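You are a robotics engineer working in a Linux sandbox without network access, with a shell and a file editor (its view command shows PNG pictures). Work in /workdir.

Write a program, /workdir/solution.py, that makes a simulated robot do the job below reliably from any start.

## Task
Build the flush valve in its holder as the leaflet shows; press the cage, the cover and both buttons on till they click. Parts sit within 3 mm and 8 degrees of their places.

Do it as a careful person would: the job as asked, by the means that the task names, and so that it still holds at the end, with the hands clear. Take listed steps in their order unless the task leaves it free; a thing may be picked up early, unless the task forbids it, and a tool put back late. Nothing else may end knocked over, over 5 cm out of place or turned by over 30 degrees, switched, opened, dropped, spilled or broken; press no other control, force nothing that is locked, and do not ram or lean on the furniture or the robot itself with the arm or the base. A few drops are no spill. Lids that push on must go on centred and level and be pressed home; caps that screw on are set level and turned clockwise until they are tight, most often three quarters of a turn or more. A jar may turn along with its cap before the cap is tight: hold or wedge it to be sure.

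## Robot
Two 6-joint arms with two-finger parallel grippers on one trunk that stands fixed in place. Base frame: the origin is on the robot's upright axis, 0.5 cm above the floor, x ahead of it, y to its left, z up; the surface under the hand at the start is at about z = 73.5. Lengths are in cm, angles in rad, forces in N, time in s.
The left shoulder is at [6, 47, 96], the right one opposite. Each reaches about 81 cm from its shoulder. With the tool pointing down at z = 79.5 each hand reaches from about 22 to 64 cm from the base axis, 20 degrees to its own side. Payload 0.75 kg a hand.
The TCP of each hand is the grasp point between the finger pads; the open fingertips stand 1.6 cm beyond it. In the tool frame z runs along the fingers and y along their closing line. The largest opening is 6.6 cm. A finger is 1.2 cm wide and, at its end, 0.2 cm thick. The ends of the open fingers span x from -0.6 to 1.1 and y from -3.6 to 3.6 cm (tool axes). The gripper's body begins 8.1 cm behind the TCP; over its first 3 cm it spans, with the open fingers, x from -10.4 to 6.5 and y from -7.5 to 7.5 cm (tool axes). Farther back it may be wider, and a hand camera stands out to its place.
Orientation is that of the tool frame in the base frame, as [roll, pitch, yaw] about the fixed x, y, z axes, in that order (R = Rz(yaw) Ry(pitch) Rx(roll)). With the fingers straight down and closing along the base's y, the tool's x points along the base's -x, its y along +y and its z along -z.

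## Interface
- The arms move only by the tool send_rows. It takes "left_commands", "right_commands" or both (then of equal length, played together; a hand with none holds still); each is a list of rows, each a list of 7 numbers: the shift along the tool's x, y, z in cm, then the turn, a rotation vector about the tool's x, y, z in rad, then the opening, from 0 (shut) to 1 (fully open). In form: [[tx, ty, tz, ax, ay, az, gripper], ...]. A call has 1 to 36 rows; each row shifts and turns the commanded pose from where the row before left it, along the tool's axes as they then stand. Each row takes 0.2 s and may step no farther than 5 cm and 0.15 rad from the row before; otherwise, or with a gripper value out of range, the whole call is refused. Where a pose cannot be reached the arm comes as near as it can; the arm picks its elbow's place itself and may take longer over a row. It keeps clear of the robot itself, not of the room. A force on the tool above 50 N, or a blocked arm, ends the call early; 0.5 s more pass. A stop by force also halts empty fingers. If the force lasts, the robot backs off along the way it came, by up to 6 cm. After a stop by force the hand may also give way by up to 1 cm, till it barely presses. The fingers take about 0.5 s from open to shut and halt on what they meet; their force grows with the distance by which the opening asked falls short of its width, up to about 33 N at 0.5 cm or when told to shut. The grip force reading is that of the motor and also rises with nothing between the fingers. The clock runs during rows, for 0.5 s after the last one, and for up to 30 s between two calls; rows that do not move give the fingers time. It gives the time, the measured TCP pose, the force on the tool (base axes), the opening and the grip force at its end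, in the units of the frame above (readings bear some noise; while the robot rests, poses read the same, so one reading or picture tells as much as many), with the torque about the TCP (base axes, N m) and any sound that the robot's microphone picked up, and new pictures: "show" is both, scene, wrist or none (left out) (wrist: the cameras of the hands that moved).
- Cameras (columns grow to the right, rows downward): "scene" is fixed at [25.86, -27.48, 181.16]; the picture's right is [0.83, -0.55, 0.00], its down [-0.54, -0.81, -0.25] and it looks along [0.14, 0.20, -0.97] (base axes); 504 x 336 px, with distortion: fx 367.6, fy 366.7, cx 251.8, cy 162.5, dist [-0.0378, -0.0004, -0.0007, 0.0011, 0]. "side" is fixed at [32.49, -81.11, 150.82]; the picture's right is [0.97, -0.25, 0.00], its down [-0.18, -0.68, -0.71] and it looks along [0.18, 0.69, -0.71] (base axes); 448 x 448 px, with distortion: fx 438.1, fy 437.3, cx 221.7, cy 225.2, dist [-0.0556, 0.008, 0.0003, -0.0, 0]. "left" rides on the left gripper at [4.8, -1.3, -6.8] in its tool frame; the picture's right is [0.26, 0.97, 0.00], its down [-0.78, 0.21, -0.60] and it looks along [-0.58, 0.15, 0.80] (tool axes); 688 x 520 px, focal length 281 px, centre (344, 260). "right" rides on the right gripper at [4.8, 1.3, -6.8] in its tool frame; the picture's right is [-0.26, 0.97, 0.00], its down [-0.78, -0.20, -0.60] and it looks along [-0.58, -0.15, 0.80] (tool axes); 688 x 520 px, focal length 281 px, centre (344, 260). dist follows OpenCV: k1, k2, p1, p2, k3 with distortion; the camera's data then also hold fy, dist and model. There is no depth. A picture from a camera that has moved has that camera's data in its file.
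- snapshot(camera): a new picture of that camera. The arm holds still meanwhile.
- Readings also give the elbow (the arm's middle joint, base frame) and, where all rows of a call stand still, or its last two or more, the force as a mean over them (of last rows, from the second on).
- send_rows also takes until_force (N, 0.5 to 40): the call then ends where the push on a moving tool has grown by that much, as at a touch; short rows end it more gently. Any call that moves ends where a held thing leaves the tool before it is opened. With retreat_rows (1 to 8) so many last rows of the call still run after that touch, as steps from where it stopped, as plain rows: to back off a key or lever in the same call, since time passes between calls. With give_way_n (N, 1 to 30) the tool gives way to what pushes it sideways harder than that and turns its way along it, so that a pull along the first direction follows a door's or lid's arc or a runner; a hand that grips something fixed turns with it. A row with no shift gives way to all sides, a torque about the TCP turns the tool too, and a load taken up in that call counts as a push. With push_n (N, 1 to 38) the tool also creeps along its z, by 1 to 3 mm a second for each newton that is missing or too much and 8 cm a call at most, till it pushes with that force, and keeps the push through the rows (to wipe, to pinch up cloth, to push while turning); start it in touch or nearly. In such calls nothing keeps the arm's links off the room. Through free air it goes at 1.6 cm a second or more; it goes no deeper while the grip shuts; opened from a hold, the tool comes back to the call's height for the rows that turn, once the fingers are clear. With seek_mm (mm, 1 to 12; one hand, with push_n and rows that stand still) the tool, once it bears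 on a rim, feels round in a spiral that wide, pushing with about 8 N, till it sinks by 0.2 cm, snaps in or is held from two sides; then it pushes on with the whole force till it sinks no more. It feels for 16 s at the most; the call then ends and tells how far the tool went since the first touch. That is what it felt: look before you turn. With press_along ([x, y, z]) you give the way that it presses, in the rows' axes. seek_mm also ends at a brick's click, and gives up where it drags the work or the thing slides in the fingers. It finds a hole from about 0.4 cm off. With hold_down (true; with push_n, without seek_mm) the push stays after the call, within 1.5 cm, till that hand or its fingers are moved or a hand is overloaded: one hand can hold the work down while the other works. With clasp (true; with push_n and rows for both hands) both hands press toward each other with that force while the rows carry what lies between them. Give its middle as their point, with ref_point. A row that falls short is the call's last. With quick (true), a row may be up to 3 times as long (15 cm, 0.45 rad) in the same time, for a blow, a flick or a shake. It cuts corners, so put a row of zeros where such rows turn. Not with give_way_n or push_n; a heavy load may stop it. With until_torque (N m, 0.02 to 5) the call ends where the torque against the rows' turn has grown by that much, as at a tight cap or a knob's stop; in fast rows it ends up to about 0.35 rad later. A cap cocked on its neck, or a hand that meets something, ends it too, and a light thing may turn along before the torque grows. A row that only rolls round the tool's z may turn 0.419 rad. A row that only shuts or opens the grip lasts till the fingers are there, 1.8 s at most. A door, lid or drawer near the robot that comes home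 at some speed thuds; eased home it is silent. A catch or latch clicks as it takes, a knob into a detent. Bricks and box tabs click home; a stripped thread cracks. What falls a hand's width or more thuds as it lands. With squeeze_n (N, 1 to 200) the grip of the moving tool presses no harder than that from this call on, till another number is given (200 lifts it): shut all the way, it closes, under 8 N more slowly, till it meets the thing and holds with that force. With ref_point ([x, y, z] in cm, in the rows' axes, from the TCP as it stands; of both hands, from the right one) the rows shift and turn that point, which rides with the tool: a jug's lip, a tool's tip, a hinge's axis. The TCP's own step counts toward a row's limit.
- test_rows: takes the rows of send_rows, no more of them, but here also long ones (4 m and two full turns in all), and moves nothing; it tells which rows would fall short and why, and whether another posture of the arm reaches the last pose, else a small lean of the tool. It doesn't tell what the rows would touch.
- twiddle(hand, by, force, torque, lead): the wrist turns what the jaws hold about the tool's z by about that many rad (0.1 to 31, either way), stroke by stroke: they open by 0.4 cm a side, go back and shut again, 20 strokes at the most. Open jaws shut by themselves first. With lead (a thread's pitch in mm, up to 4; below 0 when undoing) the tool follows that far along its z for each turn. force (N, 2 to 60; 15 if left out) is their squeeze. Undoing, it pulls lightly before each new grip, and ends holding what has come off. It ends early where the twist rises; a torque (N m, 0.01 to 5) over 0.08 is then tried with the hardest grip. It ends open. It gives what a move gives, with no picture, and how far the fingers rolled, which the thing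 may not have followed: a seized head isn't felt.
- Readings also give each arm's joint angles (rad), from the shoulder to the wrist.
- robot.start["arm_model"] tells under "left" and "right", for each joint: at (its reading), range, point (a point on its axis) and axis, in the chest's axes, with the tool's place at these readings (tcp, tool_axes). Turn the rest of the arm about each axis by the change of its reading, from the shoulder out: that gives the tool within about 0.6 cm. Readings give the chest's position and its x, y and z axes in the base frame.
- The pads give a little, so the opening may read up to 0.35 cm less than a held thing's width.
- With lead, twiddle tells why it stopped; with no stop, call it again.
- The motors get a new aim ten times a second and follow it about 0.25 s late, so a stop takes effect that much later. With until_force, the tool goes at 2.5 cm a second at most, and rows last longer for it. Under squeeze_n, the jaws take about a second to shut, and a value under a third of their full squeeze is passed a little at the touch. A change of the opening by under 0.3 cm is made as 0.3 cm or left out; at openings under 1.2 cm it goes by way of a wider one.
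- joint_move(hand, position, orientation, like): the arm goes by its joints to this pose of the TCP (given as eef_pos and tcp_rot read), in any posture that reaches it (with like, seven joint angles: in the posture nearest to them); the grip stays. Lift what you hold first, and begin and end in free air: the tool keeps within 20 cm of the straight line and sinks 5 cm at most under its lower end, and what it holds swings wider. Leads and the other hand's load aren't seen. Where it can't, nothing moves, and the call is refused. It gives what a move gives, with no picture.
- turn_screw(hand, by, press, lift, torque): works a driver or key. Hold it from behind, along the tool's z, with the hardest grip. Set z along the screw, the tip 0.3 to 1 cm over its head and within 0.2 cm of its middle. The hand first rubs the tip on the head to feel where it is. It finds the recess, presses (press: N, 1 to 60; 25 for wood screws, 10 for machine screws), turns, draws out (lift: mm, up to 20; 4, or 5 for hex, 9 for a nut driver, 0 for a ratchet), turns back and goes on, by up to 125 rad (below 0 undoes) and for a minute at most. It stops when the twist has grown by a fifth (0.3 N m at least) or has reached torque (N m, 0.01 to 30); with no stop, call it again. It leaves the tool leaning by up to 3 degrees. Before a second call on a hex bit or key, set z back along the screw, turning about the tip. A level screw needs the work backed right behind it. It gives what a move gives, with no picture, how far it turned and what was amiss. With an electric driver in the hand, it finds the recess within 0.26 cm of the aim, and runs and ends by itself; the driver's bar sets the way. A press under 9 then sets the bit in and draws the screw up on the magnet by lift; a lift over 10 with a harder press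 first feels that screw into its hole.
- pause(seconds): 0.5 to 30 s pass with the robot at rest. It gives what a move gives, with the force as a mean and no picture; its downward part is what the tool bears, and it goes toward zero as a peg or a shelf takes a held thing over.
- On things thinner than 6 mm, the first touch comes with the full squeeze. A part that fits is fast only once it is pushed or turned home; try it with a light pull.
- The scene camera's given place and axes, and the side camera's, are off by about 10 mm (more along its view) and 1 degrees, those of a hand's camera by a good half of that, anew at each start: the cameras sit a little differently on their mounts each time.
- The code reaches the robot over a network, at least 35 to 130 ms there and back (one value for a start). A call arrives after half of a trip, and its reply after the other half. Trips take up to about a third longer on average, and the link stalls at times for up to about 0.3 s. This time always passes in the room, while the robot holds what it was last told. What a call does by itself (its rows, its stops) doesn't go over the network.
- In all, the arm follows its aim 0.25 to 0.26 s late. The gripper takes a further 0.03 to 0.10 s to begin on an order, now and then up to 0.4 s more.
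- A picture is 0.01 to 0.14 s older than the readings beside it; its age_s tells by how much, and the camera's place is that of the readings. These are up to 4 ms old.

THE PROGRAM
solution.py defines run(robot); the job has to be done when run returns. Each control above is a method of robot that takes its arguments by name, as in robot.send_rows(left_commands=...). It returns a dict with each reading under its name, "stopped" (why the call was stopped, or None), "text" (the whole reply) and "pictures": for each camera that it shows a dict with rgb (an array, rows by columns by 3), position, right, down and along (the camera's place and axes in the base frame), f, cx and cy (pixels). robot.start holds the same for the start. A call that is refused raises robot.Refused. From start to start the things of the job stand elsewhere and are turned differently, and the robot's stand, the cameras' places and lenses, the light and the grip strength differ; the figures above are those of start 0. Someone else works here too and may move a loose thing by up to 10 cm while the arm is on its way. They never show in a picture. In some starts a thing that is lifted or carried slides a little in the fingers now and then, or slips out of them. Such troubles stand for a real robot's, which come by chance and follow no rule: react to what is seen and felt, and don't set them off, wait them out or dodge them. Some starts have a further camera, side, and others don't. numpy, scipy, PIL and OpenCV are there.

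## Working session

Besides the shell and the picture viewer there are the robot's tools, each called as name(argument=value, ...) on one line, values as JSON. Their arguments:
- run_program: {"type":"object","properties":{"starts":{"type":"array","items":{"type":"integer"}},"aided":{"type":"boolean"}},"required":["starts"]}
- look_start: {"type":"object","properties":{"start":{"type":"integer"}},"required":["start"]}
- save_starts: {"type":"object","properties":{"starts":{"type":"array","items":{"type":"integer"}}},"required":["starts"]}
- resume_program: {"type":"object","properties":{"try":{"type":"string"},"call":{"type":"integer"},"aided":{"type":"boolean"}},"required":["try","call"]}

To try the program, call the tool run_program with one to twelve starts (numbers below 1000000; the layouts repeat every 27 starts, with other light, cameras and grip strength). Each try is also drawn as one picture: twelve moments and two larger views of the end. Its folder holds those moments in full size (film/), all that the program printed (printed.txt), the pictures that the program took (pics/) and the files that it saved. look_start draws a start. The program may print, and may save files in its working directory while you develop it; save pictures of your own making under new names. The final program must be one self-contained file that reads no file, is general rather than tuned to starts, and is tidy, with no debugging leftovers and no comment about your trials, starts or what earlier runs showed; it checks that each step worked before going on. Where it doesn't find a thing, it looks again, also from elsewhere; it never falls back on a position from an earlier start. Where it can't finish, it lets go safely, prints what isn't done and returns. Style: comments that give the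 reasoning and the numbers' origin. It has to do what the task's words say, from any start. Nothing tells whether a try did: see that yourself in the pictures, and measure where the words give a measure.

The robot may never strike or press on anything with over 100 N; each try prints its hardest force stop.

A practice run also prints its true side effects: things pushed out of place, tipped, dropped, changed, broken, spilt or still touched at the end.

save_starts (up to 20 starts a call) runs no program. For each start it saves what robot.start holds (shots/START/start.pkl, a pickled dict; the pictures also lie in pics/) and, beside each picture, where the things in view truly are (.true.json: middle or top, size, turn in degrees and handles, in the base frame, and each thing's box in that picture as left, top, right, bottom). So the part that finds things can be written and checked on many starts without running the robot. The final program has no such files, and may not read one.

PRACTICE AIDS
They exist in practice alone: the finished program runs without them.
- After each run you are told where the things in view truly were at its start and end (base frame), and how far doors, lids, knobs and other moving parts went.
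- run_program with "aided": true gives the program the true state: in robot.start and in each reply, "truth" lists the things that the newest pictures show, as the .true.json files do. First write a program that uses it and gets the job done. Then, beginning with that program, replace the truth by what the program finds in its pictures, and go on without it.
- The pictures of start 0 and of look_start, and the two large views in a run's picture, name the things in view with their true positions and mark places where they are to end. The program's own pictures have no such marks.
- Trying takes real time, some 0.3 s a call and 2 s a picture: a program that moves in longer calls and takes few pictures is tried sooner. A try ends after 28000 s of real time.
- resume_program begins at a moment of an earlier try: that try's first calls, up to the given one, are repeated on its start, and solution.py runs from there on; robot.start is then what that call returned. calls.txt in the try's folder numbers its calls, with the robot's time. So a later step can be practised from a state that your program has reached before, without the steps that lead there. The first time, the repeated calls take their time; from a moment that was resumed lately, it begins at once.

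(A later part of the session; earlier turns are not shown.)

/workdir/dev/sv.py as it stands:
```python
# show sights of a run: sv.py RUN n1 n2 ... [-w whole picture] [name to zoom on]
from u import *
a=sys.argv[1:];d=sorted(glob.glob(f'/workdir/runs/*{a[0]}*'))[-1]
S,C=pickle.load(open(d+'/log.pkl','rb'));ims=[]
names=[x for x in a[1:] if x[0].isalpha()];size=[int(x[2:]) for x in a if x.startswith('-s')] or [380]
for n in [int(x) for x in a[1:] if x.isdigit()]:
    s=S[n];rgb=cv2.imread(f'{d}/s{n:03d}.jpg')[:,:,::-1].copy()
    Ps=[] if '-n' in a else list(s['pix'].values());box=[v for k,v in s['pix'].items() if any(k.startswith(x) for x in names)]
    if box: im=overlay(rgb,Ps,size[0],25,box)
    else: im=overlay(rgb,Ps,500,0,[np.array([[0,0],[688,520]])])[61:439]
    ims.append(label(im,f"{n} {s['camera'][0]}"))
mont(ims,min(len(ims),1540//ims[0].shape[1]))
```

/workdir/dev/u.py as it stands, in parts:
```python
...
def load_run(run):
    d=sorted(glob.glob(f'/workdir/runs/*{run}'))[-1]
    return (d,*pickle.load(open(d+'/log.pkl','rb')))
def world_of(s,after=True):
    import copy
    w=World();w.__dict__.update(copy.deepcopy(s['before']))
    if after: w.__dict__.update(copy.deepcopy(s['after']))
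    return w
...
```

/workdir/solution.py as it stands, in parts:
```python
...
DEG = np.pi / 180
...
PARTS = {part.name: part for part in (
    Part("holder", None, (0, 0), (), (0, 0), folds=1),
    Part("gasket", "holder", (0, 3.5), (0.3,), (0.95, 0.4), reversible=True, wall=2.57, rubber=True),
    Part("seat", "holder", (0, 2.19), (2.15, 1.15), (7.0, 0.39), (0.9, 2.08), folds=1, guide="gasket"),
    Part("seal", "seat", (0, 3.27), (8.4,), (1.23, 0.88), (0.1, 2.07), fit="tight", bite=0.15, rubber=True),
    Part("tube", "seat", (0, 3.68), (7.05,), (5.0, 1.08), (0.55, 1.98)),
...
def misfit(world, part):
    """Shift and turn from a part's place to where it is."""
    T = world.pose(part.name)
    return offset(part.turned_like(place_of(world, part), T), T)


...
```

run_program(starts=[297,298,299,300,301,302,303,304,305,306,309,310], aided=true)

```text
start 297: the program ran to its end; ended at 799 s after 584 calls; force stops 0; side effects: none; picture: runs/034_start297/film.png
truly, at the start (base frame, cm): tank gasket middle [37.9, 27.3, 74.0], turned -77.0 degrees; valve seat middle [33.5, -11.0, 79.5], turned -29.0 degrees; valve seal middle [21.2, 15.6, 74.1], turned -152.0 degrees; lift tube middle [48.9, 18.6, 77.3], turned -138.0 degrees; green float middle [43.7, 4.5, 74.5], turned -172.0 degrees; blue float middle [61.9, 26.2, 74.9], turned -7.0 degrees; overflow pipe middle [66.4, -23.4, 79.7], turned -99.0 degrees; overflow funnel middle [39.2, -47.0, 74.9], turned 74.0 degrees; valve cage middle [49.4, -49.3, 76.1], turned -69.0 degrees; top cover middle [45.5, -27.5, 74.7], turned -150.0 degrees; big button middle [46.3, -39.6, 74.2], turned -172.0 degrees; small button middle [40.7, -20.0, 74.2], turned 1.0 degrees
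truly, at the end (base frame, cm): tank gasket middle [49.3, -7.6, 77.5], turned -18.0 degrees; valve seat middle [49.5, -9.7, 81.7], turned -85.0 degrees; valve seal middle [49.3, -7.7, 79.6], turned -35.0 degrees; lift tube middle [49.3, -7.7, 83.2], turned 101.0 degrees; green float middle [49.3, -7.7, 81.7], turned -93.0 degrees; blue float middle [49.3, -7.7, 84.2], turned 14.0 degrees; overflow pipe middle [49.8, -12.9, 84.6], turned -26.0 degrees; overflow funnel middle [49.7, -12.9, 91.0], turned 62.0 degrees; valve cage middle [49.3, -7.7, 83.1], turned 140.0 degrees; top cover middle [49.5, -9.8, 88.3], turned -84.0 degrees; big button middle [49.2, -6.7, 89.4], turned 96.0 degrees; small button middle [49.5, -9.0, 89.4], turned 95.0 degrees
The valve is built.
584 sim 798.90 real 1315.47 pictures 215

start 298: the program ran to its end; ended at 1467 s after 966 calls; force stops 0; side effects: none; picture: runs/034_start298/film.png
truly, at the start (base frame, cm): tank gasket middle [31.3, 3.4, 74.2], turned 46.0 degrees; valve seat middle [43.9, 18.5, 79.5], turned -127.0 degrees; valve seal middle [35.4, 40.4, 74.3], turned -32.0 degrees; lift tube middle [54.9, 20.1, 77.3], turned -83.0 degrees; green float middle [32.7, -7.8, 74.7], turned 17.0 degrees; blue float middle [47.7, 31.8, 75.1], turned -3.0 degrees; overflow pipe middle [44.4, -26.9, 79.7], turned -77.0 degrees; overflow funnel middle [48.5, -19.3, 75.1], turned 148.0 degrees; valve cage middle [56.7, -0.9, 76.3], turned 2.0 degrees; top cover middle [62.3, -13.5, 74.9], turned -71.0 degrees; big button middle [52.6, -40.2, 74.4], turned -23.0 degrees; small button middle [56.3, -28.0, 74.4], turned -168.0 degrees
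truly, at the end (base frame, cm): tank gasket middle [47.7, -0.2, 77.5], turned 39.0 degrees; valve seat middle [47.8, -2.2, 81.6], turned -88.0 degrees; valve seal middle [47.7, -0.3, 79.6], turned 13.0 degrees; lift tube middle [47.7, -0.3, 83.1], turned -68.0 degrees; green float middle [47.7, -0.3, 81.6], turned 41.0 degrees; blue float middle [47.7, -0.3, 84.0], turned -69.0 degrees; overflow pipe middle [48.0, -5.4, 84.5], turned -95.0 degrees; overflow funnel middle [48.1, -5.4, 90.6], turned 85.0 degrees; valve cage middle [47.7, -0.3, 83.0], turned 138.0 degrees; top cover middle [47.8, -2.3, 87.9], turned -87.0 degrees; big button middle [47.7, 0.6, 89.0], turned 92.0 degrees; small button middle [47.8, -1.2, 89.7], turned -87.0 degrees
gasket: it isn't between the fingers
seal: the left arm fell short (stopped in row 13 (left hand): the held thing left the tool; the commanded pose is now the measured one)
seal: the left arm fell short (stopped in row 6 (left hand): the held thing left the tool; the commanded pose is now the measured one)
seal: the left arm fell short (stopped in row 6 (left hand): the held thing left the tool; the commanded pose is now the measured one)
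small button: it has turned too far in the fingers
small button: no grip reaches it
small button: no grip reaches it
small button: no grip reaches it
small button: no grip reaches it
small button: no grip reaches it
small button: no grip reaches it
small button: no grip reaches it
small button: no grip reaches it
small button: no grip reaches it
small button: no grip reaches it
small button: no grip reaches it
small button: no grip reaches it
Not fitted: small button
966 sim 1466.80 real 2506.69 pictures 309

start 299: the program ran to its end; ended at 898 s after 638 calls; force stops 0; side effects: none; picture: runs/034_start299/film.png
truly, at the start (base frame, cm): tank gasket middle [31.3, -4.9, 74.1], turned 113.0 degrees; valve seat middle [34.1, 13.8, 79.3], turned -169.0 degrees; valve seal middle [57.3, -4.7, 74.2], turned -164.0 degrees; lift tube middle [44.3, 4.8, 77.2], turned 63.0 degrees; green float middle [39.0, -10.7, 74.6], turned 158.0 degrees; blue float middle [55.4, 5.5, 75.0], turned -127.0 degrees; overflow pipe middle [48.6, -30.4, 79.5], turned -84.0 degrees; overflow funnel middle [55.1, -27.7, 75.0], turned 38.0 degrees; valve cage middle [58.0, -39.7, 76.1], turned 155.0 degrees; top cover middle [52.8, -17.7, 74.8], turned 104.0 degrees; big button middle [65.2, -48.2, 74.3], turned 107.0 degrees; small button middle [34.4, -35.0, 74.3], turned 62.0 degrees
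truly, at the end (base frame, cm): tank gasket middle [49.2, -4.4, 77.4], turned 154.0 degrees; valve seat middle [49.0, -6.2, 81.4], turned -94.0 degrees; valve seal middle [49.2, -4.3, 79.5], turned -147.0 degrees; lift tube middle [49.2, -4.4, 82.9], turned -55.0 degrees; green float middle [49.2, -4.4, 81.4], turned -124.0 degrees; blue float middle [49.1, -4.5, 83.7], turned 154.0 degrees; overflow pipe middle [48.7, -9.3, 84.2], turned -121.0 degrees; overflow funnel middle [48.7, -9.3, 90.3], turned 164.0 degrees; valve cage middle [49.1, -4.3, 82.8], turned -50.0 degrees; top cover middle [49.0, -6.4, 87.7], turned -94.0 degrees; big button middle [49.2, -3.4, 88.8], turned -93.0 degrees; small button middle [49.1, -5.6, 88.8], turned 85.0 degrees
blue float: it isn't between the fingers
The valve is built.
638 sim 898.10 real 1396.22 pictures 234

start 300: the program ran to its end; ended at 904 s after 606 calls; force stops 0; side effects: none; picture: runs/034_start300/film.png
truly, at the start (base frame, cm): tank gasket middle [58.5, 19.2, 74.5], turned -105.0 degrees; valve seat middle [35.0, 3.9, 79.7], turned 108.0 degrees; valve seal middle [55.6, -9.9, 74.6], turned -169.0 degrees; lift tube middle [50.6, 32.3, 77.6], turned 90.0 degrees; green float middle [56.8, 45.1, 75.0], turned -175.0 degrees; blue float middle [47.8, 46.5, 75.4], turned 110.0 degrees; overflow pipe middle [45.7, -10.8, 79.9], turned -65.0 degrees; overflow funnel middle [34.5, -22.3, 75.4], turned -174.0 degrees; valve cage middle [62.7, 3.3, 76.5], turned -167.0 degrees; top cover middle [60.7, -34.8, 75.1], turned 111.0 degrees; big button middle [40.6, -7.5, 74.7], turned -137.0 degrees; small button middle [64.3, -5.0, 74.7], turned -6.0 degrees
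truly, at the end (base frame, cm): tank gasket middle [53.7, 7.4, 77.8], turned 158.0 degrees; valve seat middle [53.5, 5.5, 81.8], turned -95.0 degrees; valve seal middle [53.7, 7.3, 79.8], turned 145.0 degrees; lift tube middle [53.7, 7.4, 83.2], turned 5.0 degrees; green float middle [53.7, 7.4, 81.8], turned 65.0 degrees; blue float middle [53.7, 7.4, 84.1], turned 1.0 degrees; overflow pipe middle [53.2, 2.4, 84.6], turned -101.0 degrees; overflow funnel middle [53.2, 2.4, 90.6], turned 98.0 degrees; valve cage middle [53.7, 7.4, 83.1], turned -140.0 degrees; top cover middle [53.5, 5.4, 88.0], turned -95.0 degrees; big button middle [53.8, 8.3, 89.1], turned -95.0 degrees; small button middle [53.6, 6.1, 89.1], turned -96.0 degrees
cover: it isn't between the fingers
The valve is built.
606 sim 904.30 real 1567.32 pictures 216

start 301: the program ran to its end; ended at 759 s after 550 calls; force stops 0; side effects: none; picture: runs/034_start301/film.png
truly, at the start (base frame, cm): tank gasket middle [27.1, 19.8, 75.4], turned -39.0 degrees; valve seat middle [39.3, 16.4, 80.8], turned 123.0 degrees; valve seal middle [51.6, 43.1, 75.5], turned -26.0 degrees; lift tube middle [63.7, 21.6, 78.6], turned 36.0 degrees; green float middle [56.5, 22.4, 75.9], turned 2.0 degrees; blue float middle [33.6, 1.1, 76.3], turned 25.0 degrees; overflow pipe middle [47.9, -25.2, 81.0], turned -63.0 degrees; overflow funnel middle [54.0, -49.7, 76.3], turned 11.0 degrees; valve cage middle [55.6, -18.0, 77.5], turned -80.0 degrees; top cover middle [35.2, -9.2, 76.1], turned 25.0 degrees; big button middle [45.7, -13.3, 75.6], turned -136.0 degrees; small button middle [35.8, -19.5, 75.6], turned 151.0 degrees
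truly, at the end (base frame, cm): tank gasket middle [47.4, -0.9, 78.8], turned 25.0 degrees; valve seat middle [47.4, -2.8, 82.9], turned -91.0 degrees; valve seal middle [47.4, -0.8, 80.9], turned -30.0 degrees; lift tube middle [47.4, -0.9, 84.4], turned 19.0 degrees; green float middle [47.4, -0.9, 82.9], turned 32.0 degrees; blue float middle [47.4, -0.9, 85.3], turned 68.0 degrees; overflow pipe middle [47.4, -5.9, 85.8], turned -90.0 degrees; overflow funnel middle [47.4, -5.8, 92.0], turned 122.0 degrees; valve cage middle [47.4, -0.8, 84.3], turned -135.0 degrees; top cover middle [47.4, -2.9, 89.3], turned -90.0 degrees; big button middle [47.4, 0.1, 90.5], turned 90.0 degrees; small button middle [47.4, -2.1, 90.5], turned -88.0 degrees
The valve is built.
550 sim 759.40 real 1252.79 pictures 206

start 302: the program ran to its end; ended at 986 s after 706 calls; force stops 0; side effects: none; picture: runs/034_start302/film.png
truly, at the start (base frame, cm): tank gasket middle [56.8, 21.6, 74.7], turned 14.0 degrees; valve seat middle [32.3, 39.0, 80.1], turned 69.0 degrees; valve seal middle [55.7, 52.3, 74.8], turned 98.0 degrees; lift tube middle [50.4, 30.4, 77.9], turned 2.0 degrees; green float middle [57.5, 6.6, 75.2], turned -32.0 degrees; blue float middle [39.9, 24.8, 75.6], turned -47.0 degrees; overflow pipe middle [66.3, -11.6, 80.2], turned -102.0 degrees; overflow funnel middle [49.7, -32.9, 75.6], turned -31.0 degrees; valve cage middle [48.9, -14.2, 76.8], turned 20.0 degrees; top cover middle [25.1, -0.9, 75.4], turned -21.0 degrees; big button middle [45.8, -3.5, 74.9], turned -134.0 degrees; small button middle [63.7, -3.6, 74.9], turned 124.0 degrees
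truly, at the end (base frame, cm): tank gasket middle [47.3, 9.4, 78.1], turned -109.0 degrees; valve seat middle [47.5, 7.4, 82.2], turned -84.0 degrees; valve seal middle [47.3, 9.3, 80.4], turned -101.0 degrees; lift tube middle [47.3, 9.3, 83.9], turned -114.0 degrees; green float middle [47.3, 9.2, 82.4], turned -65.0 degrees; blue float middle [47.3, 9.3, 84.8], turned -146.0 degrees; overflow pipe middle [47.8, 4.2, 85.1], turned -66.0 degrees; overflow funnel middle [47.7, 4.3, 91.3], turned -43.0 degrees; valve cage middle [47.2, 9.3, 83.6], turned -130.0 degrees; top cover middle [47.5, 7.3, 88.6], turned -84.0 degrees; big button middle [47.1, 10.3, 89.8], turned 95.0 degrees; small button middle [47.4, 8.1, 89.8], turned -84.0 degrees
gasket: it isn't between the fingers
The valve is built.
706 sim 985.70 real 1543.93 pictures 238

start 303: the program ran to its end; ended at 810 s after 606 calls; force stops 0; side effects: none; picture: runs/034_start303/film.png
truly, at the start (base frame, cm): tank gasket middle [52.1, 10.6, 74.3], turned -83.0 degrees; valve seat middle [42.9, 29.8, 79.5], turned -5.0 degrees; valve seal middle [59.5, 33.1, 74.4], turned 74.0 degrees; lift tube middle [41.7, 1.2, 77.4], turned 75.0 degrees; green float middle [58.2, -21.7, 74.8], turned -49.0 degrees; blue float middle [66.6, 30.4, 75.2], turned 135.0 degrees; overflow pipe middle [47.4, -34.6, 79.7], turned -87.0 degrees; overflow funnel middle [32.8, -22.4, 75.2], turned 50.0 degrees; valve cage middle [64.0, -33.1, 76.3], turned 144.0 degrees; top cover middle [27.1, -31.5, 75.0], turned 96.0 degrees; big button middle [45.4, -44.2, 74.5], turned -164.0 degrees; small button middle [38.9, -16.4, 74.5], turned -166.0 degrees
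truly, at the end (base frame, cm): tank gasket middle [49.9, -4.3, 77.6], turned -50.0 degrees; valve seat middle [49.7, -6.2, 81.6], turned -95.0 degrees; valve seal middle [49.8, -4.4, 79.5], turned 105.0 degrees; lift tube middle [49.9, -4.3, 83.1], turned 75.0 degrees; green float middle [49.9, -4.3, 81.6], turned 29.0 degrees; blue float middle [49.8, -4.4, 83.9], turned 73.0 degrees; overflow pipe middle [49.4, -9.3, 84.4], turned -74.0 degrees; overflow funnel middle [49.4, -9.3, 90.4], turned 127.0 degrees; valve cage middle [49.8, -4.3, 82.9], turned -51.0 degrees; top cover middle [49.6, -6.3, 87.8], turned -95.0 degrees; big button middle [49.9, -3.4, 88.9], turned 85.0 degrees; small button middle [49.7, -5.6, 88.9], turned -95.0 degrees
The valve is built.
606 sim 809.60 real 1374.53 pictures 215

start 304: the program ran to its end; ended at 887 s after 620 calls; force stops 0; side effects: none; picture: runs/034_start304/film.png
truly, at the start (base frame, cm): tank gasket middle [27.8, 3.5, 74.2], turned 164.0 degrees; valve seat middle [47.8, 27.7, 79.6], turned 72.0 degrees; valve seal middle [42.5, -13.8, 74.3], turned -110.0 degrees; lift tube middle [37.2, 41.7, 77.4], turned -145.0 degrees; green float middle [66.9, 28.5, 74.7], turned -149.0 degrees; blue float middle [37.3, 9.9, 75.1], turned -1.0 degrees; overflow pipe middle [49.4, -11.8, 79.8], turned -54.0 degrees; overflow funnel middle [54.5, -41.4, 75.1], turned 122.0 degrees; valve cage middle [57.8, -10.2, 76.3], turned 116.0 degrees; top cover middle [31.5, -28.0, 74.9], turned -37.0 degrees; big button middle [38.8, -1.1, 74.4], turned -130.0 degrees; small button middle [48.5, -17.0, 74.4], turned 5.0 degrees
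truly, at the end (base frame, cm): tank gasket middle [48.2, 2.4, 77.6], turned 157.0 degrees; valve seat middle [48.2, 0.4, 81.8], turned -88.0 degrees; valve seal middle [48.2, 2.3, 79.7], turned 5.0 degrees; lift tube middle [48.2, 2.3, 83.4], turned -130.0 degrees; green float middle [48.2, 2.3, 81.9], turned 149.0 degrees; blue float middle [48.2, 2.3, 84.3], turned 73.0 degrees; overflow pipe middle [48.4, -2.8, 84.7], turned 50.0 degrees; overflow funnel middle [48.4, -2.8, 91.0], turned -93.0 degrees; valve cage middle [48.2, 2.3, 83.2], turned 137.0 degrees; top cover middle [48.3, 0.2, 88.3], turned -87.0 degrees; big button middle [48.1, 3.3, 89.5], turned -88.0 degrees; small button middle [48.2, 1.0, 89.5], turned -86.0 degrees
gasket: it isn't between the fingers
seal: it has turned too far in the fingers
cage: the right arm fell short (stopped in row 6 (right hand): the held thing left the tool; the commanded pose is now the measured one)
The valve is built.
620 sim 887.10 real 1332.26 pictures 222

start 305: the program ran to its end; ended at 960 s after 696 calls; force stops 0; side effects: none; picture: runs/034_start305/film.png
truly, at the start (base frame, cm): tank gasket middle [30.6, -2.2, 75.1], turned 46.0 degrees; valve seat middle [42.3, 3.5, 80.2], turned -93.0 degrees; valve seal middle [43.5, 29.1, 75.2], turned 126.0 degrees; lift tube middle [50.1, 26.2, 78.1], turned 167.0 degrees; green float middle [56.9, 20.2, 75.6], turned 12.0 degrees; blue float middle [70.4, 34.0, 76.0], turned 29.0 degrees; overflow pipe middle [46.6, -27.9, 80.4], turned -117.0 degrees; overflow funnel middle [63.8, -5.2, 76.0], turned 139.0 degrees; valve cage middle [58.2, -16.0, 77.1], turned 125.0 degrees; top cover middle [63.5, -38.7, 75.7], turned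 -73.0 degrees; big button middle [43.4, -15.0, 75.3], turned 46.0 degrees; small button middle [39.2, -8.0, 75.3], turned -40.0 degrees
truly, at the end (base frame, cm): tank gasket middle [49.8, 1.5, 78.3], turned -19.0 degrees; valve seat middle [49.9, -0.5, 82.2], turned -86.0 degrees; valve seal middle [49.7, 1.4, 80.3], turned 123.0 degrees; lift tube middle [49.8, 1.3, 83.6], turned 176.0 degrees; blue float middle [49.7, 1.3, 84.5], turned 39.0 degrees; overflow pipe middle [50.1, -3.5, 84.9], turned -7.0 degrees; overflow funnel middle [50.1, -3.4, 90.8], turned 169.0 degrees; valve cage middle [49.8, 1.4, 83.5], turned -134.0 degrees; top cover middle [49.9, -0.6, 88.2], turned -86.0 degrees; big button middle [49.7, 2.3, 89.3], turned -84.0 degrees; small button middle [49.9, 0.2, 89.3], turned -85.0 degrees
The valve is built.
696 sim 959.60 real 1659.78 pictures 240

start 306: the program ran to its end; ended at 854 s after 600 calls; force stops 0; side effects: none; picture: runs/034_start306/film.png
truly, at the start (base frame, cm): tank gasket middle [33.7, 2.5, 73.5], turned -141.0 degrees; valve seat middle [39.9, 18.3, 78.7], turned 88.0 degrees; valve seal middle [61.4, 11.0, 73.6], turned -33.0 degrees; lift tube middle [54.1, 32.5, 76.6], turned -2.0 degrees; green float middle [64.7, 41.3, 74.0], turned -57.0 degrees; blue float middle [63.2, 25.0, 74.4], turned 10.0 degrees; overflow pipe middle [51.6, -22.9, 78.9], turned -92.0 degrees; overflow funnel middle [27.2, -12.1, 74.4], turned 110.0 degrees; valve cage middle [53.0, -14.3, 75.5], turned 35.0 degrees; top cover middle [45.0, -14.3, 74.1], turned -83.0 degrees; big button middle [43.6, 7.6, 73.7], turned -15.0 degrees; small button middle [62.5, -11.2, 73.7], turned -115.0 degrees
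truly, at the end (base frame, cm): tank gasket middle [52.9, 3.5, 76.8], turned 155.0 degrees; valve seat middle [52.9, 1.6, 80.9], turned -90.0 degrees; valve seal middle [52.9, 3.5, 78.8], turned -50.0 degrees; lift tube middle [52.9, 3.6, 82.3], turned -167.0 degrees; green float middle [52.9, 3.6, 80.9], turned -122.0 degrees; blue float middle [52.9, 3.6, 83.2], turned -37.0 degrees; overflow pipe middle [52.9, -1.5, 83.7], turned -116.0 degrees; overflow funnel middle [52.8, -1.5, 89.8], turned 59.0 degrees; valve cage middle [52.9, 3.5, 82.2], turned 134.0 degrees; top cover middle [52.9, 1.5, 87.1], turned -90.0 degrees; big button middle [52.9, 4.4, 88.3], turned -90.0 degrees; small button middle [52.9, 2.2, 88.3], turned 91.0 degrees
The valve is built.
600 sim 853.60 real 1424.30 pictures 218

start 309: the program ran to its end; ended at 847 s after 600 calls; force stops 0; side effects: none; picture: runs/034_start309/film.png
truly, at the start (base frame, cm): tank gasket middle [34.8, 34.9, 73.7], turned -27.0 degrees; valve seat middle [44.6, 16.0, 78.8], turned 11.0 degrees; valve seal middle [64.7, 8.8, 73.8], turned -128.0 degrees; lift tube middle [51.5, 39.7, 76.7], turned -165.0 degrees; green float middle [43.6, -0.4, 74.2], turned 5.0 degrees; blue float middle [48.5, 24.6, 74.6], turned 101.0 degrees; overflow pipe middle [62.2, -13.9, 78.9], turned -104.0 degrees; overflow funnel middle [37.7, -15.0, 74.6], turned -109.0 degrees; valve cage middle [34.1, 6.4, 75.7], turned 59.0 degrees; top cover middle [51.2, -20.5, 74.3], turned -46.0 degrees; big button middle [54.3, -31.7, 73.9], turned -11.0 degrees; small button middle [60.2, -31.1, 73.9], turned 73.0 degrees
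truly, at the end (base frame, cm): tank gasket middle [50.9, 8.2, 76.9], turned 13.0 degrees; valve seat middle [51.1, 6.3, 80.8], turned -86.0 degrees; valve seal middle [51.0, 8.2, 78.9], turned -160.0 degrees; lift tube middle [51.0, 8.1, 82.2], turned 105.0 degrees; green float middle [50.9, 8.2, 80.8], turned -22.0 degrees; blue float middle [50.9, 8.2, 83.0], turned 17.0 degrees; overflow pipe middle [51.3, 3.4, 83.5], turned -88.0 degrees; overflow funnel middle [51.4, 3.5, 89.4], turned -121.0 degrees; valve cage middle [51.0, 8.2, 82.1], turned 51.0 degrees; top cover middle [51.1, 6.2, 86.8], turned -86.0 degrees; big button middle [50.9, 9.1, 87.9], turned 96.0 degrees; small button middle [51.0, 7.0, 87.9], turned 93.0 degrees
The valve is built.
600 sim 846.90 real 1274.25 pictures 218

start 310: the program ran to its end; ended at 727 s after 548 calls; force stops 0; side effects: none; picture: runs/034_start310/film.png
truly, at the start (base frame, cm): tank gasket middle [54.4, 18.9, 73.8], turned 29.0 degrees; valve seat middle [39.9, 37.8, 79.0], turned 147.0 degrees; valve seal middle [35.5, 22.0, 73.9], turned -23.0 degrees; lift tube middle [60.3, 6.4, 76.9], turned -16.0 degrees; green float middle [64.6, 32.9, 74.3], turned 117.0 degrees; blue float middle [63.9, 19.7, 74.7], turned -8.0 degrees; overflow pipe middle [41.9, -17.0, 79.2], turned -124.0 degrees; overflow funnel middle [47.8, -28.3, 74.7], turned -160.0 degrees; valve cage middle [55.9, -3.2, 75.8], turned -25.0 degrees; top cover middle [32.0, 6.0, 74.5], turned -63.0 degrees; big button middle [59.6, -17.3, 74.0], turned 98.0 degrees; small button middle [29.3, -4.6, 74.0], turned -154.0 degrees
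truly, at the end (base frame, cm): tank gasket middle [48.1, 5.4, 77.1], turned 21.0 degrees; valve seat middle [48.0, 3.4, 81.1], turned -92.0 degrees; valve seal middle [48.1, 5.3, 79.1], turned 4.0 degrees; lift tube middle [48.1, 5.3, 82.5], turned -36.0 degrees; green float middle [48.1, 5.3, 81.1], turned 49.0 degrees; blue float middle [48.2, 5.3, 83.4], turned -61.0 degrees; overflow pipe middle [47.9, 0.3, 83.9], turned -13.0 degrees; overflow funnel middle [47.9, 0.4, 89.9], turned -86.0 degrees; valve cage middle [48.1, 5.3, 82.4], turned -136.0 degrees; top cover middle [48.0, 3.3, 87.3], turned -91.0 degrees; big button middle [48.1, 6.2, 88.4], turned 90.0 degrees; small button middle [48.0, 4.1, 88.4], turned -91.0 degrees
The valve is built.
548 sim 726.60 real 1176.53 pictures 204
```

```bash
cd /workdir; n=$(grep "== small" runs/034_start298/log.txt | head -1| cut -d' ' -f1); W=120 dev/lg 034_start298 $n 900 "settle|aim|#|choose" | head -90
```

```text
651 placed [7.2 7.5] [0.4 0.5 -0.7 0.8 -0.5 -1.4]
651 == small button
651 plan small button right tilt 25 stops 0 costs 0.36 3.35
659 gap 3.19 expected 3.27 33.60
661 in hand change [1.6 0.1 -0.4 1.1 -0.7 -0.3] 3.19
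662 travel room 0.98 3.06 0.98
665 error [6.9 4.3 33.9 0.1 -0.8 1.2] [5.8 4.5 34.7 -0.6 -1.7 1.1]
666 sink 0 [-0.8 -0.1 28.6 -0.4 -0.3 0.2] [-6.8, -6.5, -1.1] 3.19
667 sink 1 [1. -3.3 25.3 -0.9 -0.6 -0.3] [-2.3, -1.8, -0.1] 3.19
668 sink 3 [-3.7 2.5 10.3 0.6 0.6 0.3] [-0.9, -2.3, 0.5] 3.19
670 error [-3.7 2.5 10.3 0.6 0.6 0.3] [-3.9 2.4 10.7 0.1 0.6 0.6]
675 sink 0 [1.7 0.3 6.5 -0.1 -0.9 0.2] [4.0, 3.2, 9.7] 3.19
676 sink 2 [1.5 0.3 6.3 -0.1 -0.7 0.1] [-6.4, -5.1, 5.6] 3.19
677 sink 4 [1.5 0.3 6.3 -0.1 -0.7 0.1] [-3.7, -3.6, 6.1] 3.19
680 error [1.1 0.2 6.8 -0.1 -0.4 -0.1] [1.3 0.2 6.5 0.1 -1.7 0.4]
682 sink 0 [0.1 2.2 11.9 0.5 0. 0.2] [-5.8, -4.9, -0.4] 3.19
683 in hand change [1.2 0.2 -0.7 -0.5 1.1 -1. ] 3.19
684 error [0.1 2.2 11.9 0.5 0. 0.2] [0.4 2.6 11.8 0.1 1. -0.7]
689 sink 0 [-0.4 -0.7 4.7 -0.5 -0.4 -0. ] [6.3, 5.6, 5.0] 3.19
690 sink 2 [-0.5 -0.3 1.6 -0.2 0.2 -0.2] [-7.3, -6.0, 2.8] 3.19
693 error [-0.3 -0.6 1.7 -0.2 0.4 -0.2] [-0.4 -0.5 2.1 -0.4 -1.2 -0.3]
694 sink 0 [-0.8 -0.9 2. -0.4 -0.1 0.1] [-7.0, -8.1, 1.7] 3.19
695 sink 4 [-0.9 -0.7 1.9 -0. 0.1 -0.2] [-3.8, -4.8, 5.7] 3.19
696 sink 8 [-0.8 -0.7 1.6 -0.1 -0.1 -0.2] [-4.2, -5.9, 12.9] 3.19
697 sink 12 [-0.7 -0.7 1.6 -0.1 -0.1 0. ] [-2.2, -3.9, 15.6] 3.19
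698 sink 16 [-0.3 -1.3 1.5 -0.4 -0.1 0. ] [-0.6, -1.9, 18.6] 3.19
699 sink 19 [-0.4 -1.3 1.4 -0.4 -0.1 0. ] [0.9, -1.6, 22.5] 3.19
700 sink 20 [-0.5 -1.1 1.4 0. 0.2 -0.1] [-6.1, -7.4, 20.5] 3.19
703 error [0.9 -2.1 2.4 -0.1 -0.3 -0.4] [1.8 -2. 2.1 -0. -1.4 0.1]
705 sink 0 [-2.1 0.3 2. 0. -0.1 -0.4] [-7.9, -7.8, 1.7] 3.19
706 sink 0 [-0.9 -0.9 2.5 -0.1 0.1 -0. ] [-8.1, -8.3, 3.2] 3.19
707 sink 5 [-1.8 -0.2 1.7 -0.2 0.1 0.2] [0.7, 0.0, 9.8] 3.19
708 sink 5 [-1.4 -1.1 1.6 -0.2 0. -0.1] [-7.6, -7.7, 7.1] 3.19
709 sink 9 [-1. -1.2 1.6 -0.2 -0.1 -0.1] [-4.8, -7.1, 11.8] 3.19
710 sink 13 [-1.7 -0.5 1.2 0.2 0.2 0. ] [-5.9, -8.6, 16.6] 3.19
711 sink 17 [-1.8 -0.3 1.2 -0.2 0. -0.2] [3.3, 1.1, 20.1] 3.19
712 sink 21 [-1.9 -0.2 1. -0.2 0.1 -0. ] [-3.7, -4.7, 22.0] 3.19
713 sink 25 [-1.7 -0.4 1. -0.1 0.2 -0.1] [-8.6, -10.1, 25.2] 3.19
714 sink 28 [-1.8 -0.3 1. 0.1 0.3 0. ] [-7.8, -10.9, 28.3] 3.19
717 error [-0.5 -1.3 2.4 -0.2 0.1 0.4] [0.2 -1.7 2.3 -0.6 -1.3 1.4]
719 sink 0 [-1.2 0.8 2.2 0. 0. 0. ] [-5.6, -4.2, 2.5] 3.19
720 sink 1 [-0.5 -0.1 2.2 -0. -0. 0.1] [-7.4, -8.6, 3.6] 3.19
721 sink 5 [-1.3 0. 1.4 0.1 0.2 -0.2] [0.9, -0.8, 11.4] 3.19
722 sink 5 [-1.4 0.5 1.2 0.2 0.1 -0.2] [-3.8, -4.0, 11.8] 3.19
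723 sink 9 [-0.9 -0.2 1.4 -0.2 -0. 0.1] [-1.4, -1.4, 12.9] 3.19
724 sink 13 [-1.2 0.8 0.9 0. 0.1 -0.1] [-5.9, -7.8, 15.8] 3.19
725 sink 16 [-1.3 0.8 0.9 0.1 0.1 0. ] [-5.5, -7.2, 18.8] 3.19
726 sink 20 [-0.8 -0.2 0.9 -0.2 -0. -0.1] [1.2, -1.8, 24.7] 3.19
727 sink 24 [-1.3 0.2 0.8 -0.2 0.1 -0. ] [-6.9, -7.0, 27.6] 3.19
728 sink 28 [-1.4 0.3 0.8 -0.2 0.3 0.1] [-0.6, -2.7, 29.1] 3.19
729 sink 32 [-1.3 0.2 0.7 -0.2 0.4 0.1] [-6.8, -7.5, 35.4] 3.19
730 sink 35 [-1. -0.2 0.7 -0.3 0.3 0.1] [1.1, -1.7, 40.4] 3.19
731 sink 36 [-1.1 -0.2 0.7 -0.3 0.3 0.1] [-4.5, -6.0, 40.8] 3.19
734 error [-0.4 -0.7 2.3 -0.2 0.1 -0.3] [-0.1 -0.6 2.3 -0.2 -0.3 0.1]
735 sink 0 [-0.4 1.2 1.8 0.1 -0.2 -0.1] [3.4, 3.5, 3.4] 3.19
736 sink 4 [-0.5 0.3 1.6 -0.2 -0.1 0. ] [-8.8, -6.6, 5.9] 3.19
737 sink 8 [-0.4 0.5 1.3 -0. -0. -0.1] [-2.0, -0.9, 11.3] 3.19
738 sink 11 [-0.4 0.5 1.1 -0.1 -0.1 0.1] [-5.6, -5.6, 15.9] 3.19
739 sink 15 [-0.4 0.5 1. -0. -0.1 0.1] [0.4, -0.1, 20.3] 3.19
740 sink 19 [-0.5 0.5 0.8 -0. 0.1 0.2] [-7.2, -5.3, 21.2] 3.19
741 sink 23 [-0.3 0.3 0.8 -0.2 0. 0.1] [-1.3, -1.0, 25.7] 3.19
742 sink 27 [-0.5 0.5 0.7 -0.1 0.1 0.1] [-5.7, -6.0, 30.9] 3.19
743 sink 30 [-0.6 0.5 0.9 0.1 0.3 0.2] [-10.3, -9.9, 28.7] 3.19
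744 sink 34 [-0.9 0.6 0.8 -0.2 0.2 0.3] [1.5, 1.2, 33.6] 3.19
745 sink 36 [-0.9 0.7 0.8 -0.3 0.4 0.3] [-6.1, -6.8, 33.3] 3.19
748 error [-0.4 1.1 2. -0.1 0.1 -0. ] [-0.3 1. 1.9 -0. -1.1 0.8]
753 placed [6.6 8.2] [4. -0.7 -4.1 -0.3 -2.4 -1.4]
753 plan small button right tilt 25 stops 0 costs 10.88 3.52
760 gap 3.23 expected 3.27 33.00
764 error [4.6 -0.5 -3.9 -1.1 -2.4 -1.5] [4.7 -0.4 -3.5 -1.3 -2.3 -1.5]
767 error [4.6 -0.3 -4. -1.2 -2.3 -1.4] [4.4 -0.5 -3.9 -1.3 -2.2 -1.4]
769 sink 0 [0.9 -0.5 -2.2 -0.2 0.2 -0.1] [4.3, 4.7, 2.2] 3.23
770 sink 3 [1.3 -0.3 -2.6 -0.2 -0. -0.1] [8.8, 7.4, 2.5] 3.23
771 sink 7 [1.4 -0.2 -2.7 -0.3 -0.1 -0.1] [2.0, 2.8, 4.1] 3.23
772 sink 10 [1.2 0.1 -2.9 -0.4 0.1 0.1] [0.4, 2.5, 7.6] 3.23
773 sink 14 [3.2 1.2 -4.1 -0.3 -0. 0.3] [2.2, 4.6, 13.9] 3.23
776 error [3.4 1.3 -4. -0.1 -0. 0.5] [3.6 1.5 -4.1 -0.4 0. 0.5]
778 sink 0 [1.6 0.7 -2.4 -0. 0.1 -0.3] [6.8, 6.6, 0.0] 3.23
779 sink 0 [1.5 0.7 -2.4 -0.1 0.1 -0.3] [8.2, 7.6, 1.0] 3.23
780 sink 4 [1.5 1.4 -2.4 -0.1 0.1 0.1] [-3.6, -1.8, 1.7] 3.23
781 sink 7 [4. 1.8 -3.9 -0.4 -0.3 0. ] [1.5, 3.2, 9.4] 3.23
784 error [4.2 1.7 -4. -0.2 -0.3 0.1] [4.8 1.6 -4. -0.4 -0.3 0. ]
786 sink 0 [2.3 0.6 1. 0.1 0. -0.2] [5.5, 5.5, 0.3] 3.23
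787 sink 4 [2.3 1.1 0.8 0. -0. -0.2] [5.7, 6.1, 2.7] 3.23
788 sink 8 [2.2 1.6 0.1 0. -0. -0.2] [-0.9, 2.0, 2.7] 3.23
789 sink 8 [1.8 1.7 -2.2 0. -0. -0.2] [1.0, 3.5, 5.2] 3.23
790 sink 7 [2.8 1.5 -2.9 0.1 -0.2 -0.1] [-2.7, 0.6, 8.0] 3.23
791 sink 7 [3.8 1.6 -3.4 -0. -0.2 0. ] [-2.4, 1.2, 10.2] 3.23
792 sink 8 [4.4 2.2 -3.8 -0.3 -0. 0. ] [2.0, 3.9, 9.2] 3.23
795 error [4.6 2.2 -3.7 -0.3 0.2 0. ] [5.1 2. -3.9 -0.5 0.2 -0. ]
```

```bash
cd /workdir && W=120 dev/lg 034_start298 660 860 | grep -E "#|!!" | awk '{print $1,$2,$3}' | tr '\n' ' '; cat > /tmp/t.py <<'E'
from u import *
d,S,C=load_run('034_start298')
for s in S:
    if s['call'] in (651,670,680,693,703,734,748,753,764,795) or s['call']>795 and s['n']%6==0:
        t=s['truth']; print(s['n'],s['call'],[(t[k]['centre'],t[k]['tilt']) for k in ('top cover','big button','small button')])
E
dev/py /tmp/t.py; W=120 dev/lg 034_start298 796 900 "settle|aim|#|choose|sink" | head -20
```

```text
661 #228 r 664 #229 r 665 #230 l 669 #231 r 670 #232 l 679 #233 r 680 #234 l 683 #235 r 684 #236 l 692 #237 r 693 #238 l 702 #239 r 703 #240 l 716 #241 r 717 #242 l 733 #243 r 734 #244 l 747 #245 r 748 #246 l 752 #247 l 753 #248 r 755 #249 r 758 #250 r 761 #251 r 763 #252 r 764 #253 l 766 #254 r 767 #255 l 775 #256 r 776 #257 l 783 #258 r 784 #259 l 794 #260 r 795 #261 l 800 #262 l 801 #263 r 806 #264 l 807 #265 r 811 #266 l 812 #267 r 824 #268 l 825 #269 r 828 #270 l 831 #271 l 834 #272 l 836 #273 l 837 #274 r 848 #275 l 849 #276 r 859 #277 l 860 #278 r 225 651 [([47.8, -2.3, 87.9], 0), ([47.8, 0.7, 89.0], 0), ([56.3, -28.0, 74.4], 0)]
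232 670 [([47.8, -2.3, 87.9], 0), ([47.8, 0.7, 89.0], 0), ([47.5, -1.8, 90.0], 2)]
234 680 [([47.8, -2.2, 87.9], 0), ([47.8, 0.7, 89.0], 0), ([47.7, -1.3, 89.7], 1)]
238 693 [([47.8, -2.3, 87.9], 0), ([47.8, 0.7, 89.0], 0), ([47.9, -1.5, 89.2], 2)]
240 703 [([48.0, -2.1, 88.0], 1), ([47.9, 0.9, 89.1], 1), ([48.0, -1.3, 89.2], 3)]
244 734 [([48.1, -2.2, 88.0], 1), ([48.0, 0.8, 89.1], 1), ([48.1, -1.4, 89.3], 7)]
246 748 [([47.9, -2.3, 87.9], 0), ([47.8, 0.7, 89.0], 0), ([47.9, -1.4, 89.2], 7)]
248 753 [([47.9, -2.3, 87.9], 0), ([47.8, 0.7, 89.0], 0), ([47.9, -1.5, 89.2], 0)]
253 764 [([48.0, -2.3, 87.9], 1), ([47.9, 0.6, 89.1], 1), ([48.0, -1.6, 89.2], 1)]
261 795 [([47.7, -2.5, 87.9], 1), ([47.5, 0.4, 89.1], 1), ([47.6, -1.7, 89.2], 2)]
264 806 [([47.9, -2.4, 87.9], 0), ([47.7, 0.5, 89.0], 0), ([47.8, -1.7, 89.2], 0)]
270 828 [([47.9, -2.4, 87.9], 0), ([47.7, 0.5, 89.0], 0), ([47.8, -1.6, 89.2], 0)]
276 849 [([47.4, -2.2, 88.0], 2), ([47.2, 0.8, 89.1], 2), ([47.3, -1.4, 89.4], 6)]
282 887 [([47.8, -2.3, 87.9], 0), ([47.7, 0.6, 89.1], 0), ([47.5, -1.3, 89.9], 53)]
288 904 [([47.8, -2.3, 87.9], 0), ([47.7, 0.6, 89.0], 0), ([47.8, -1.2, 89.7], 71)]
294 922 [([47.8, -2.3, 87.9], 0), ([47.7, 0.6, 89.0], 0), ([47.8, -1.2, 89.7], 71)]
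300 940 [([47.8, -2.3, 87.9], 0), ([47.7, 0.6, 89.0], 0), ([47.8, -1.2, 89.7], 71)]
306 958 [([47.8, -2.3, 87.9], 0), ([47.7, 0.6, 89.0], 0), ([47.8, -1.2, 89.7], 71)]
801 placed [5.4 8.8] [1.9 0.1 -0.8 0.6 -2.5 0.2]
801 plan press small button 0 45.00 [1.2 2.8]
825 placed [7.7 5. ] [-4.4 -0.3 -2.2 3. 3.8 -1.9]
825 plan small button left tilt 30 stops 0 costs 7.04 2.75
833 gap 3.19 expected 3.27 32.40
834 in hand change [0.9 1.2 0.8 2.9 3.2 -0.2] 3.19
837 error [-3.3 1.2 -1.8 4.6 6.3 -2. ] [-3.8 1.2 -1.2 4.7 6.8 -1.9]
849 error [-4.5 5.1 -0.7 -0. 0.3 -0.1] [-7.6 4.8 -2.4 0. 0.9 0.8]
859 in hand change [0.3 0.3 -0.4 -0.4 1.3 1.3] 3.19
860 error [-7.5 1.7 -1.3 -0.7 0.8 -0.3] [-8.5 1.9 -1.9 -1.1 1.9 0.8]
869 error [-7.4 -2.7 1.9 -1.2 0.9 -0.2] [-8.2 -2.8 1.9 -0.8 0.9 -0.8]
886 refit in hand 0.65 3.68
886 in hand change [ 5.3 -0.4 3.2 -2.3 -40.6 1.8] 3.19
887 error [-3.8 0.9 -2.1 -0.5 0.4 -0.1] [-1.9 1.1 -0.5 -3.2 -40.5 2.5]
887 SETBACK small button it has turned too far in the fingers
892 placed [7.4 6.1] [-0.2 -0.6 -5.6 0.2 -41.8 -1.9]
892 plan small button right askew 30.00 tilt -20.00 11.15 2.45
898 SETBACK small button no grip reaches it
898 plan small button right askew 30.00 tilt -20.00 10.60 2.45
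```

```bash
cd /workdir && python3 dev/sv.py 034_start298 237 238 243 244 247 248 252 253 small -s380
```

```text
(no output)
```

View /tmp/a.png

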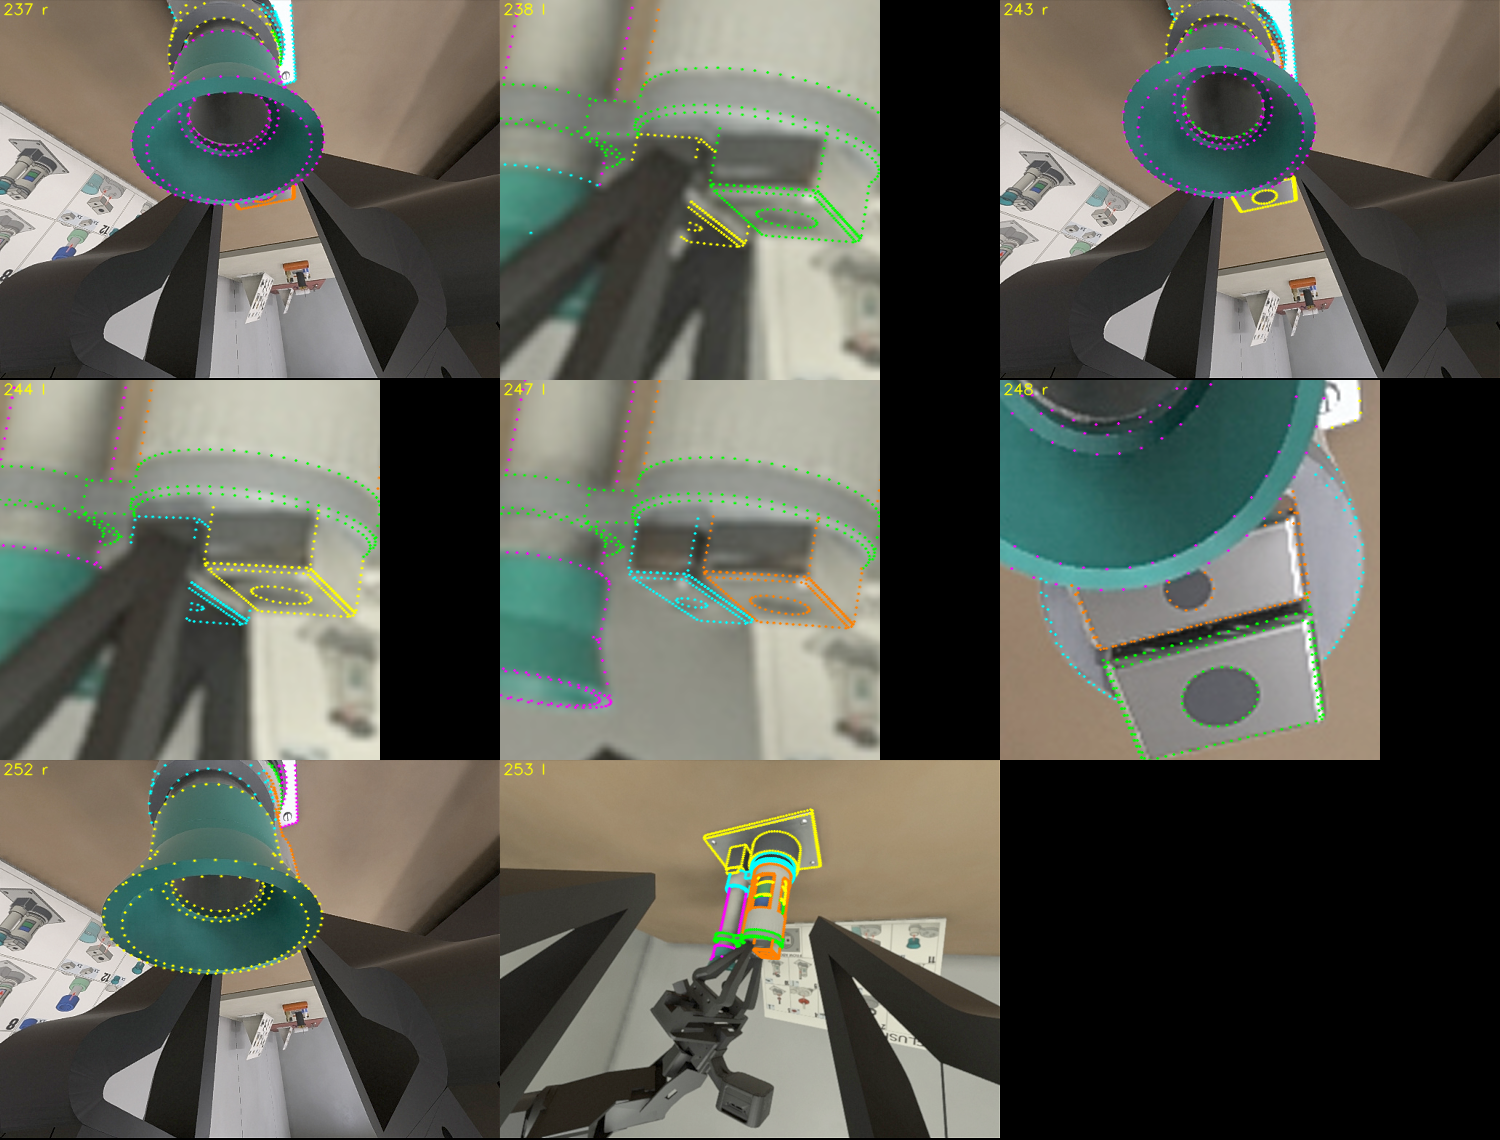

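```bash
cd /workdir && W=120 dev/lg 034_start298 749 753; W=120 dev/lg 034_start298 801 825 "aim|#"; cat > /tmp/t.py <<'E'
from u import *
from solution import *
d,S,C=load_run('034_start298')
for n in (246,247,248):
    for a in (False,True): print(n,a,misfit(world_of(S[n],a),PARTS['small button'])/np.repeat([.1,DEG],3), S[n]['sup'].get('small button'))
E
dev/py /tmp/t.py; cat > dev/rounds.py <<'E'
import glob,collections
R=collections.defaultdict(list)
for f in sorted(glob.glob('/workdir/runs/0[23]*/log.txt')):
    if f.split('/')[-2]<'024': continue
    p=None
    for l in open(f):
        w=l.split()
        if len(w)<2: continue
        if w[1]=='==': p=w[2];top=0;rounds=0;above=False;last=0
        if w[1]=='plan' and w[2]=='press': above=True;R[p+' presses'].append(rounds)
        if w[1]=='sink':
            if int(w[2])>=15>last: rounds+=1
            last=int(w[2])
        if w[1]=='!!' and 'snap' in l: R[p].append(('A' if above else '')+str(rounds))
for p,v in R.items(): print(p,sorted(collections.Counter(v).items()))
E
python3 dev/rounds.py
```

```text
752 #247 l 12
753 #248 r 5
753 choose [8. 8.1 8. 8.1]
753 placed [6.6 8.2] [4. -0.7 -4.1 -0.3 -2.4 -1.4]
753 plan small button right tilt 25 stops 0 costs 10.88 3.52
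801 choose [8.9 8.5 7.8 8. ]
801 placed [5.4 8.8] [1.9 0.1 -0.8 0.6 -2.5 0.2]
801 plan press small button 0 45.00 [1.2 2.8]
815 settle 2 [0.1 -0.1 0.7] [0.2 0. 0. ] drift [-0.1 0.6 -1.2 0.5 0.8 -0.9]
817 sink 3 [-2.1 0.5 0. 0.1 0.4 0.2] [5.6, -5.2, 1.3] 0.00
818 sink 6 [-0.3 3.1 0. 0. 0. -0.4] [4.2, -4.4, 5.4] 0.00
819 sink 10 [-2.3 0.4 -0.5 -0.2 0.1 0. ] [-2.4, 1.6, 12.1] 0.00
820 sink 10 [-3. 3. -0.7 0.2 0.5 -0.3] [1.2, -3.0, 12.8] 0.00
825 choose [7.4 7.6 7.5 7.4]
825 placed [7.7 5. ] [-4.4 -0.3 -2.2 3. 3.8 -1.9]
825 plan small button left tilt 30 stops 0 costs 7.04 2.75
246 False [ 0.53 -0.47  2.22  0.31  0.57  0.04] (np.float64(0.7341135673072585), np.float64(0.6036630015477054), np.float64(28.496269855863773))
246 True [ 0.67 -0.46  2.05  0.65 -0.72  0.84] (np.float64(0.7341135673072585), np.float64(0.6036630015477054), np.float64(28.496269855863773))
247 False [ 0.67 -0.46  2.05  0.65 -0.72  0.84] (np.float64(0.679433068291226), np.float64(1.426137256325841), np.float64(47.065805173319056))
247 True [ 1.   -0.48  0.1  -0.45 -0.23  2.87] (np.float64(0.679433068291226), np.float64(1.426137256325841), np.float64(47.065805173319056))
248 False [ 1.   -0.48  0.1  -0.45 -0.23  2.87] (np.float64(0.8305901318143867), np.float64(2.5520844555935818), np.float64(114.06513659665207))
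248 True [ 0.89  0.33 -0.15  1.28 -0.54  0.04] (np.float64(0.8305901318143867), np.float64(2.5520844555935818), np.float64(114.06513659665207))
cage [('0', 33), ('1', 5), ('2', 24), ('A0', 3), ('A1', 8), ('A2', 5), ('A3', 2)]
pipe presses [(0, 21)]
cage presses [(0, 14), (1, 3), (2, 2), (10, 1)]
cover [('0', 41), ('1', 3), ('2', 13), ('3', 1), ('A0', 7), ('A1', 3), ('A2', 2)]
big presses [(0, 11), (1, 1), (2, 1), (4, 1)]
big [('0', 25), ('1', 13), ('2', 16), ('3', 2), ('A0', 6), ('A1', 4), ('A2', 2), ('A3', 1), ('A5', 1)]
small presses [(0, 11), (1, 2), (4, 2), (6, 1)]
small [('0', 27), ('1', 19), ('2', 8), ('3', 1), ('A0', 3), ('A1', 7), ('A2', 1), ('A5', 1), ('A7', 1)]
cover presses [(0, 10), (1, 2)]
funnel presses [(0, 2)]
```

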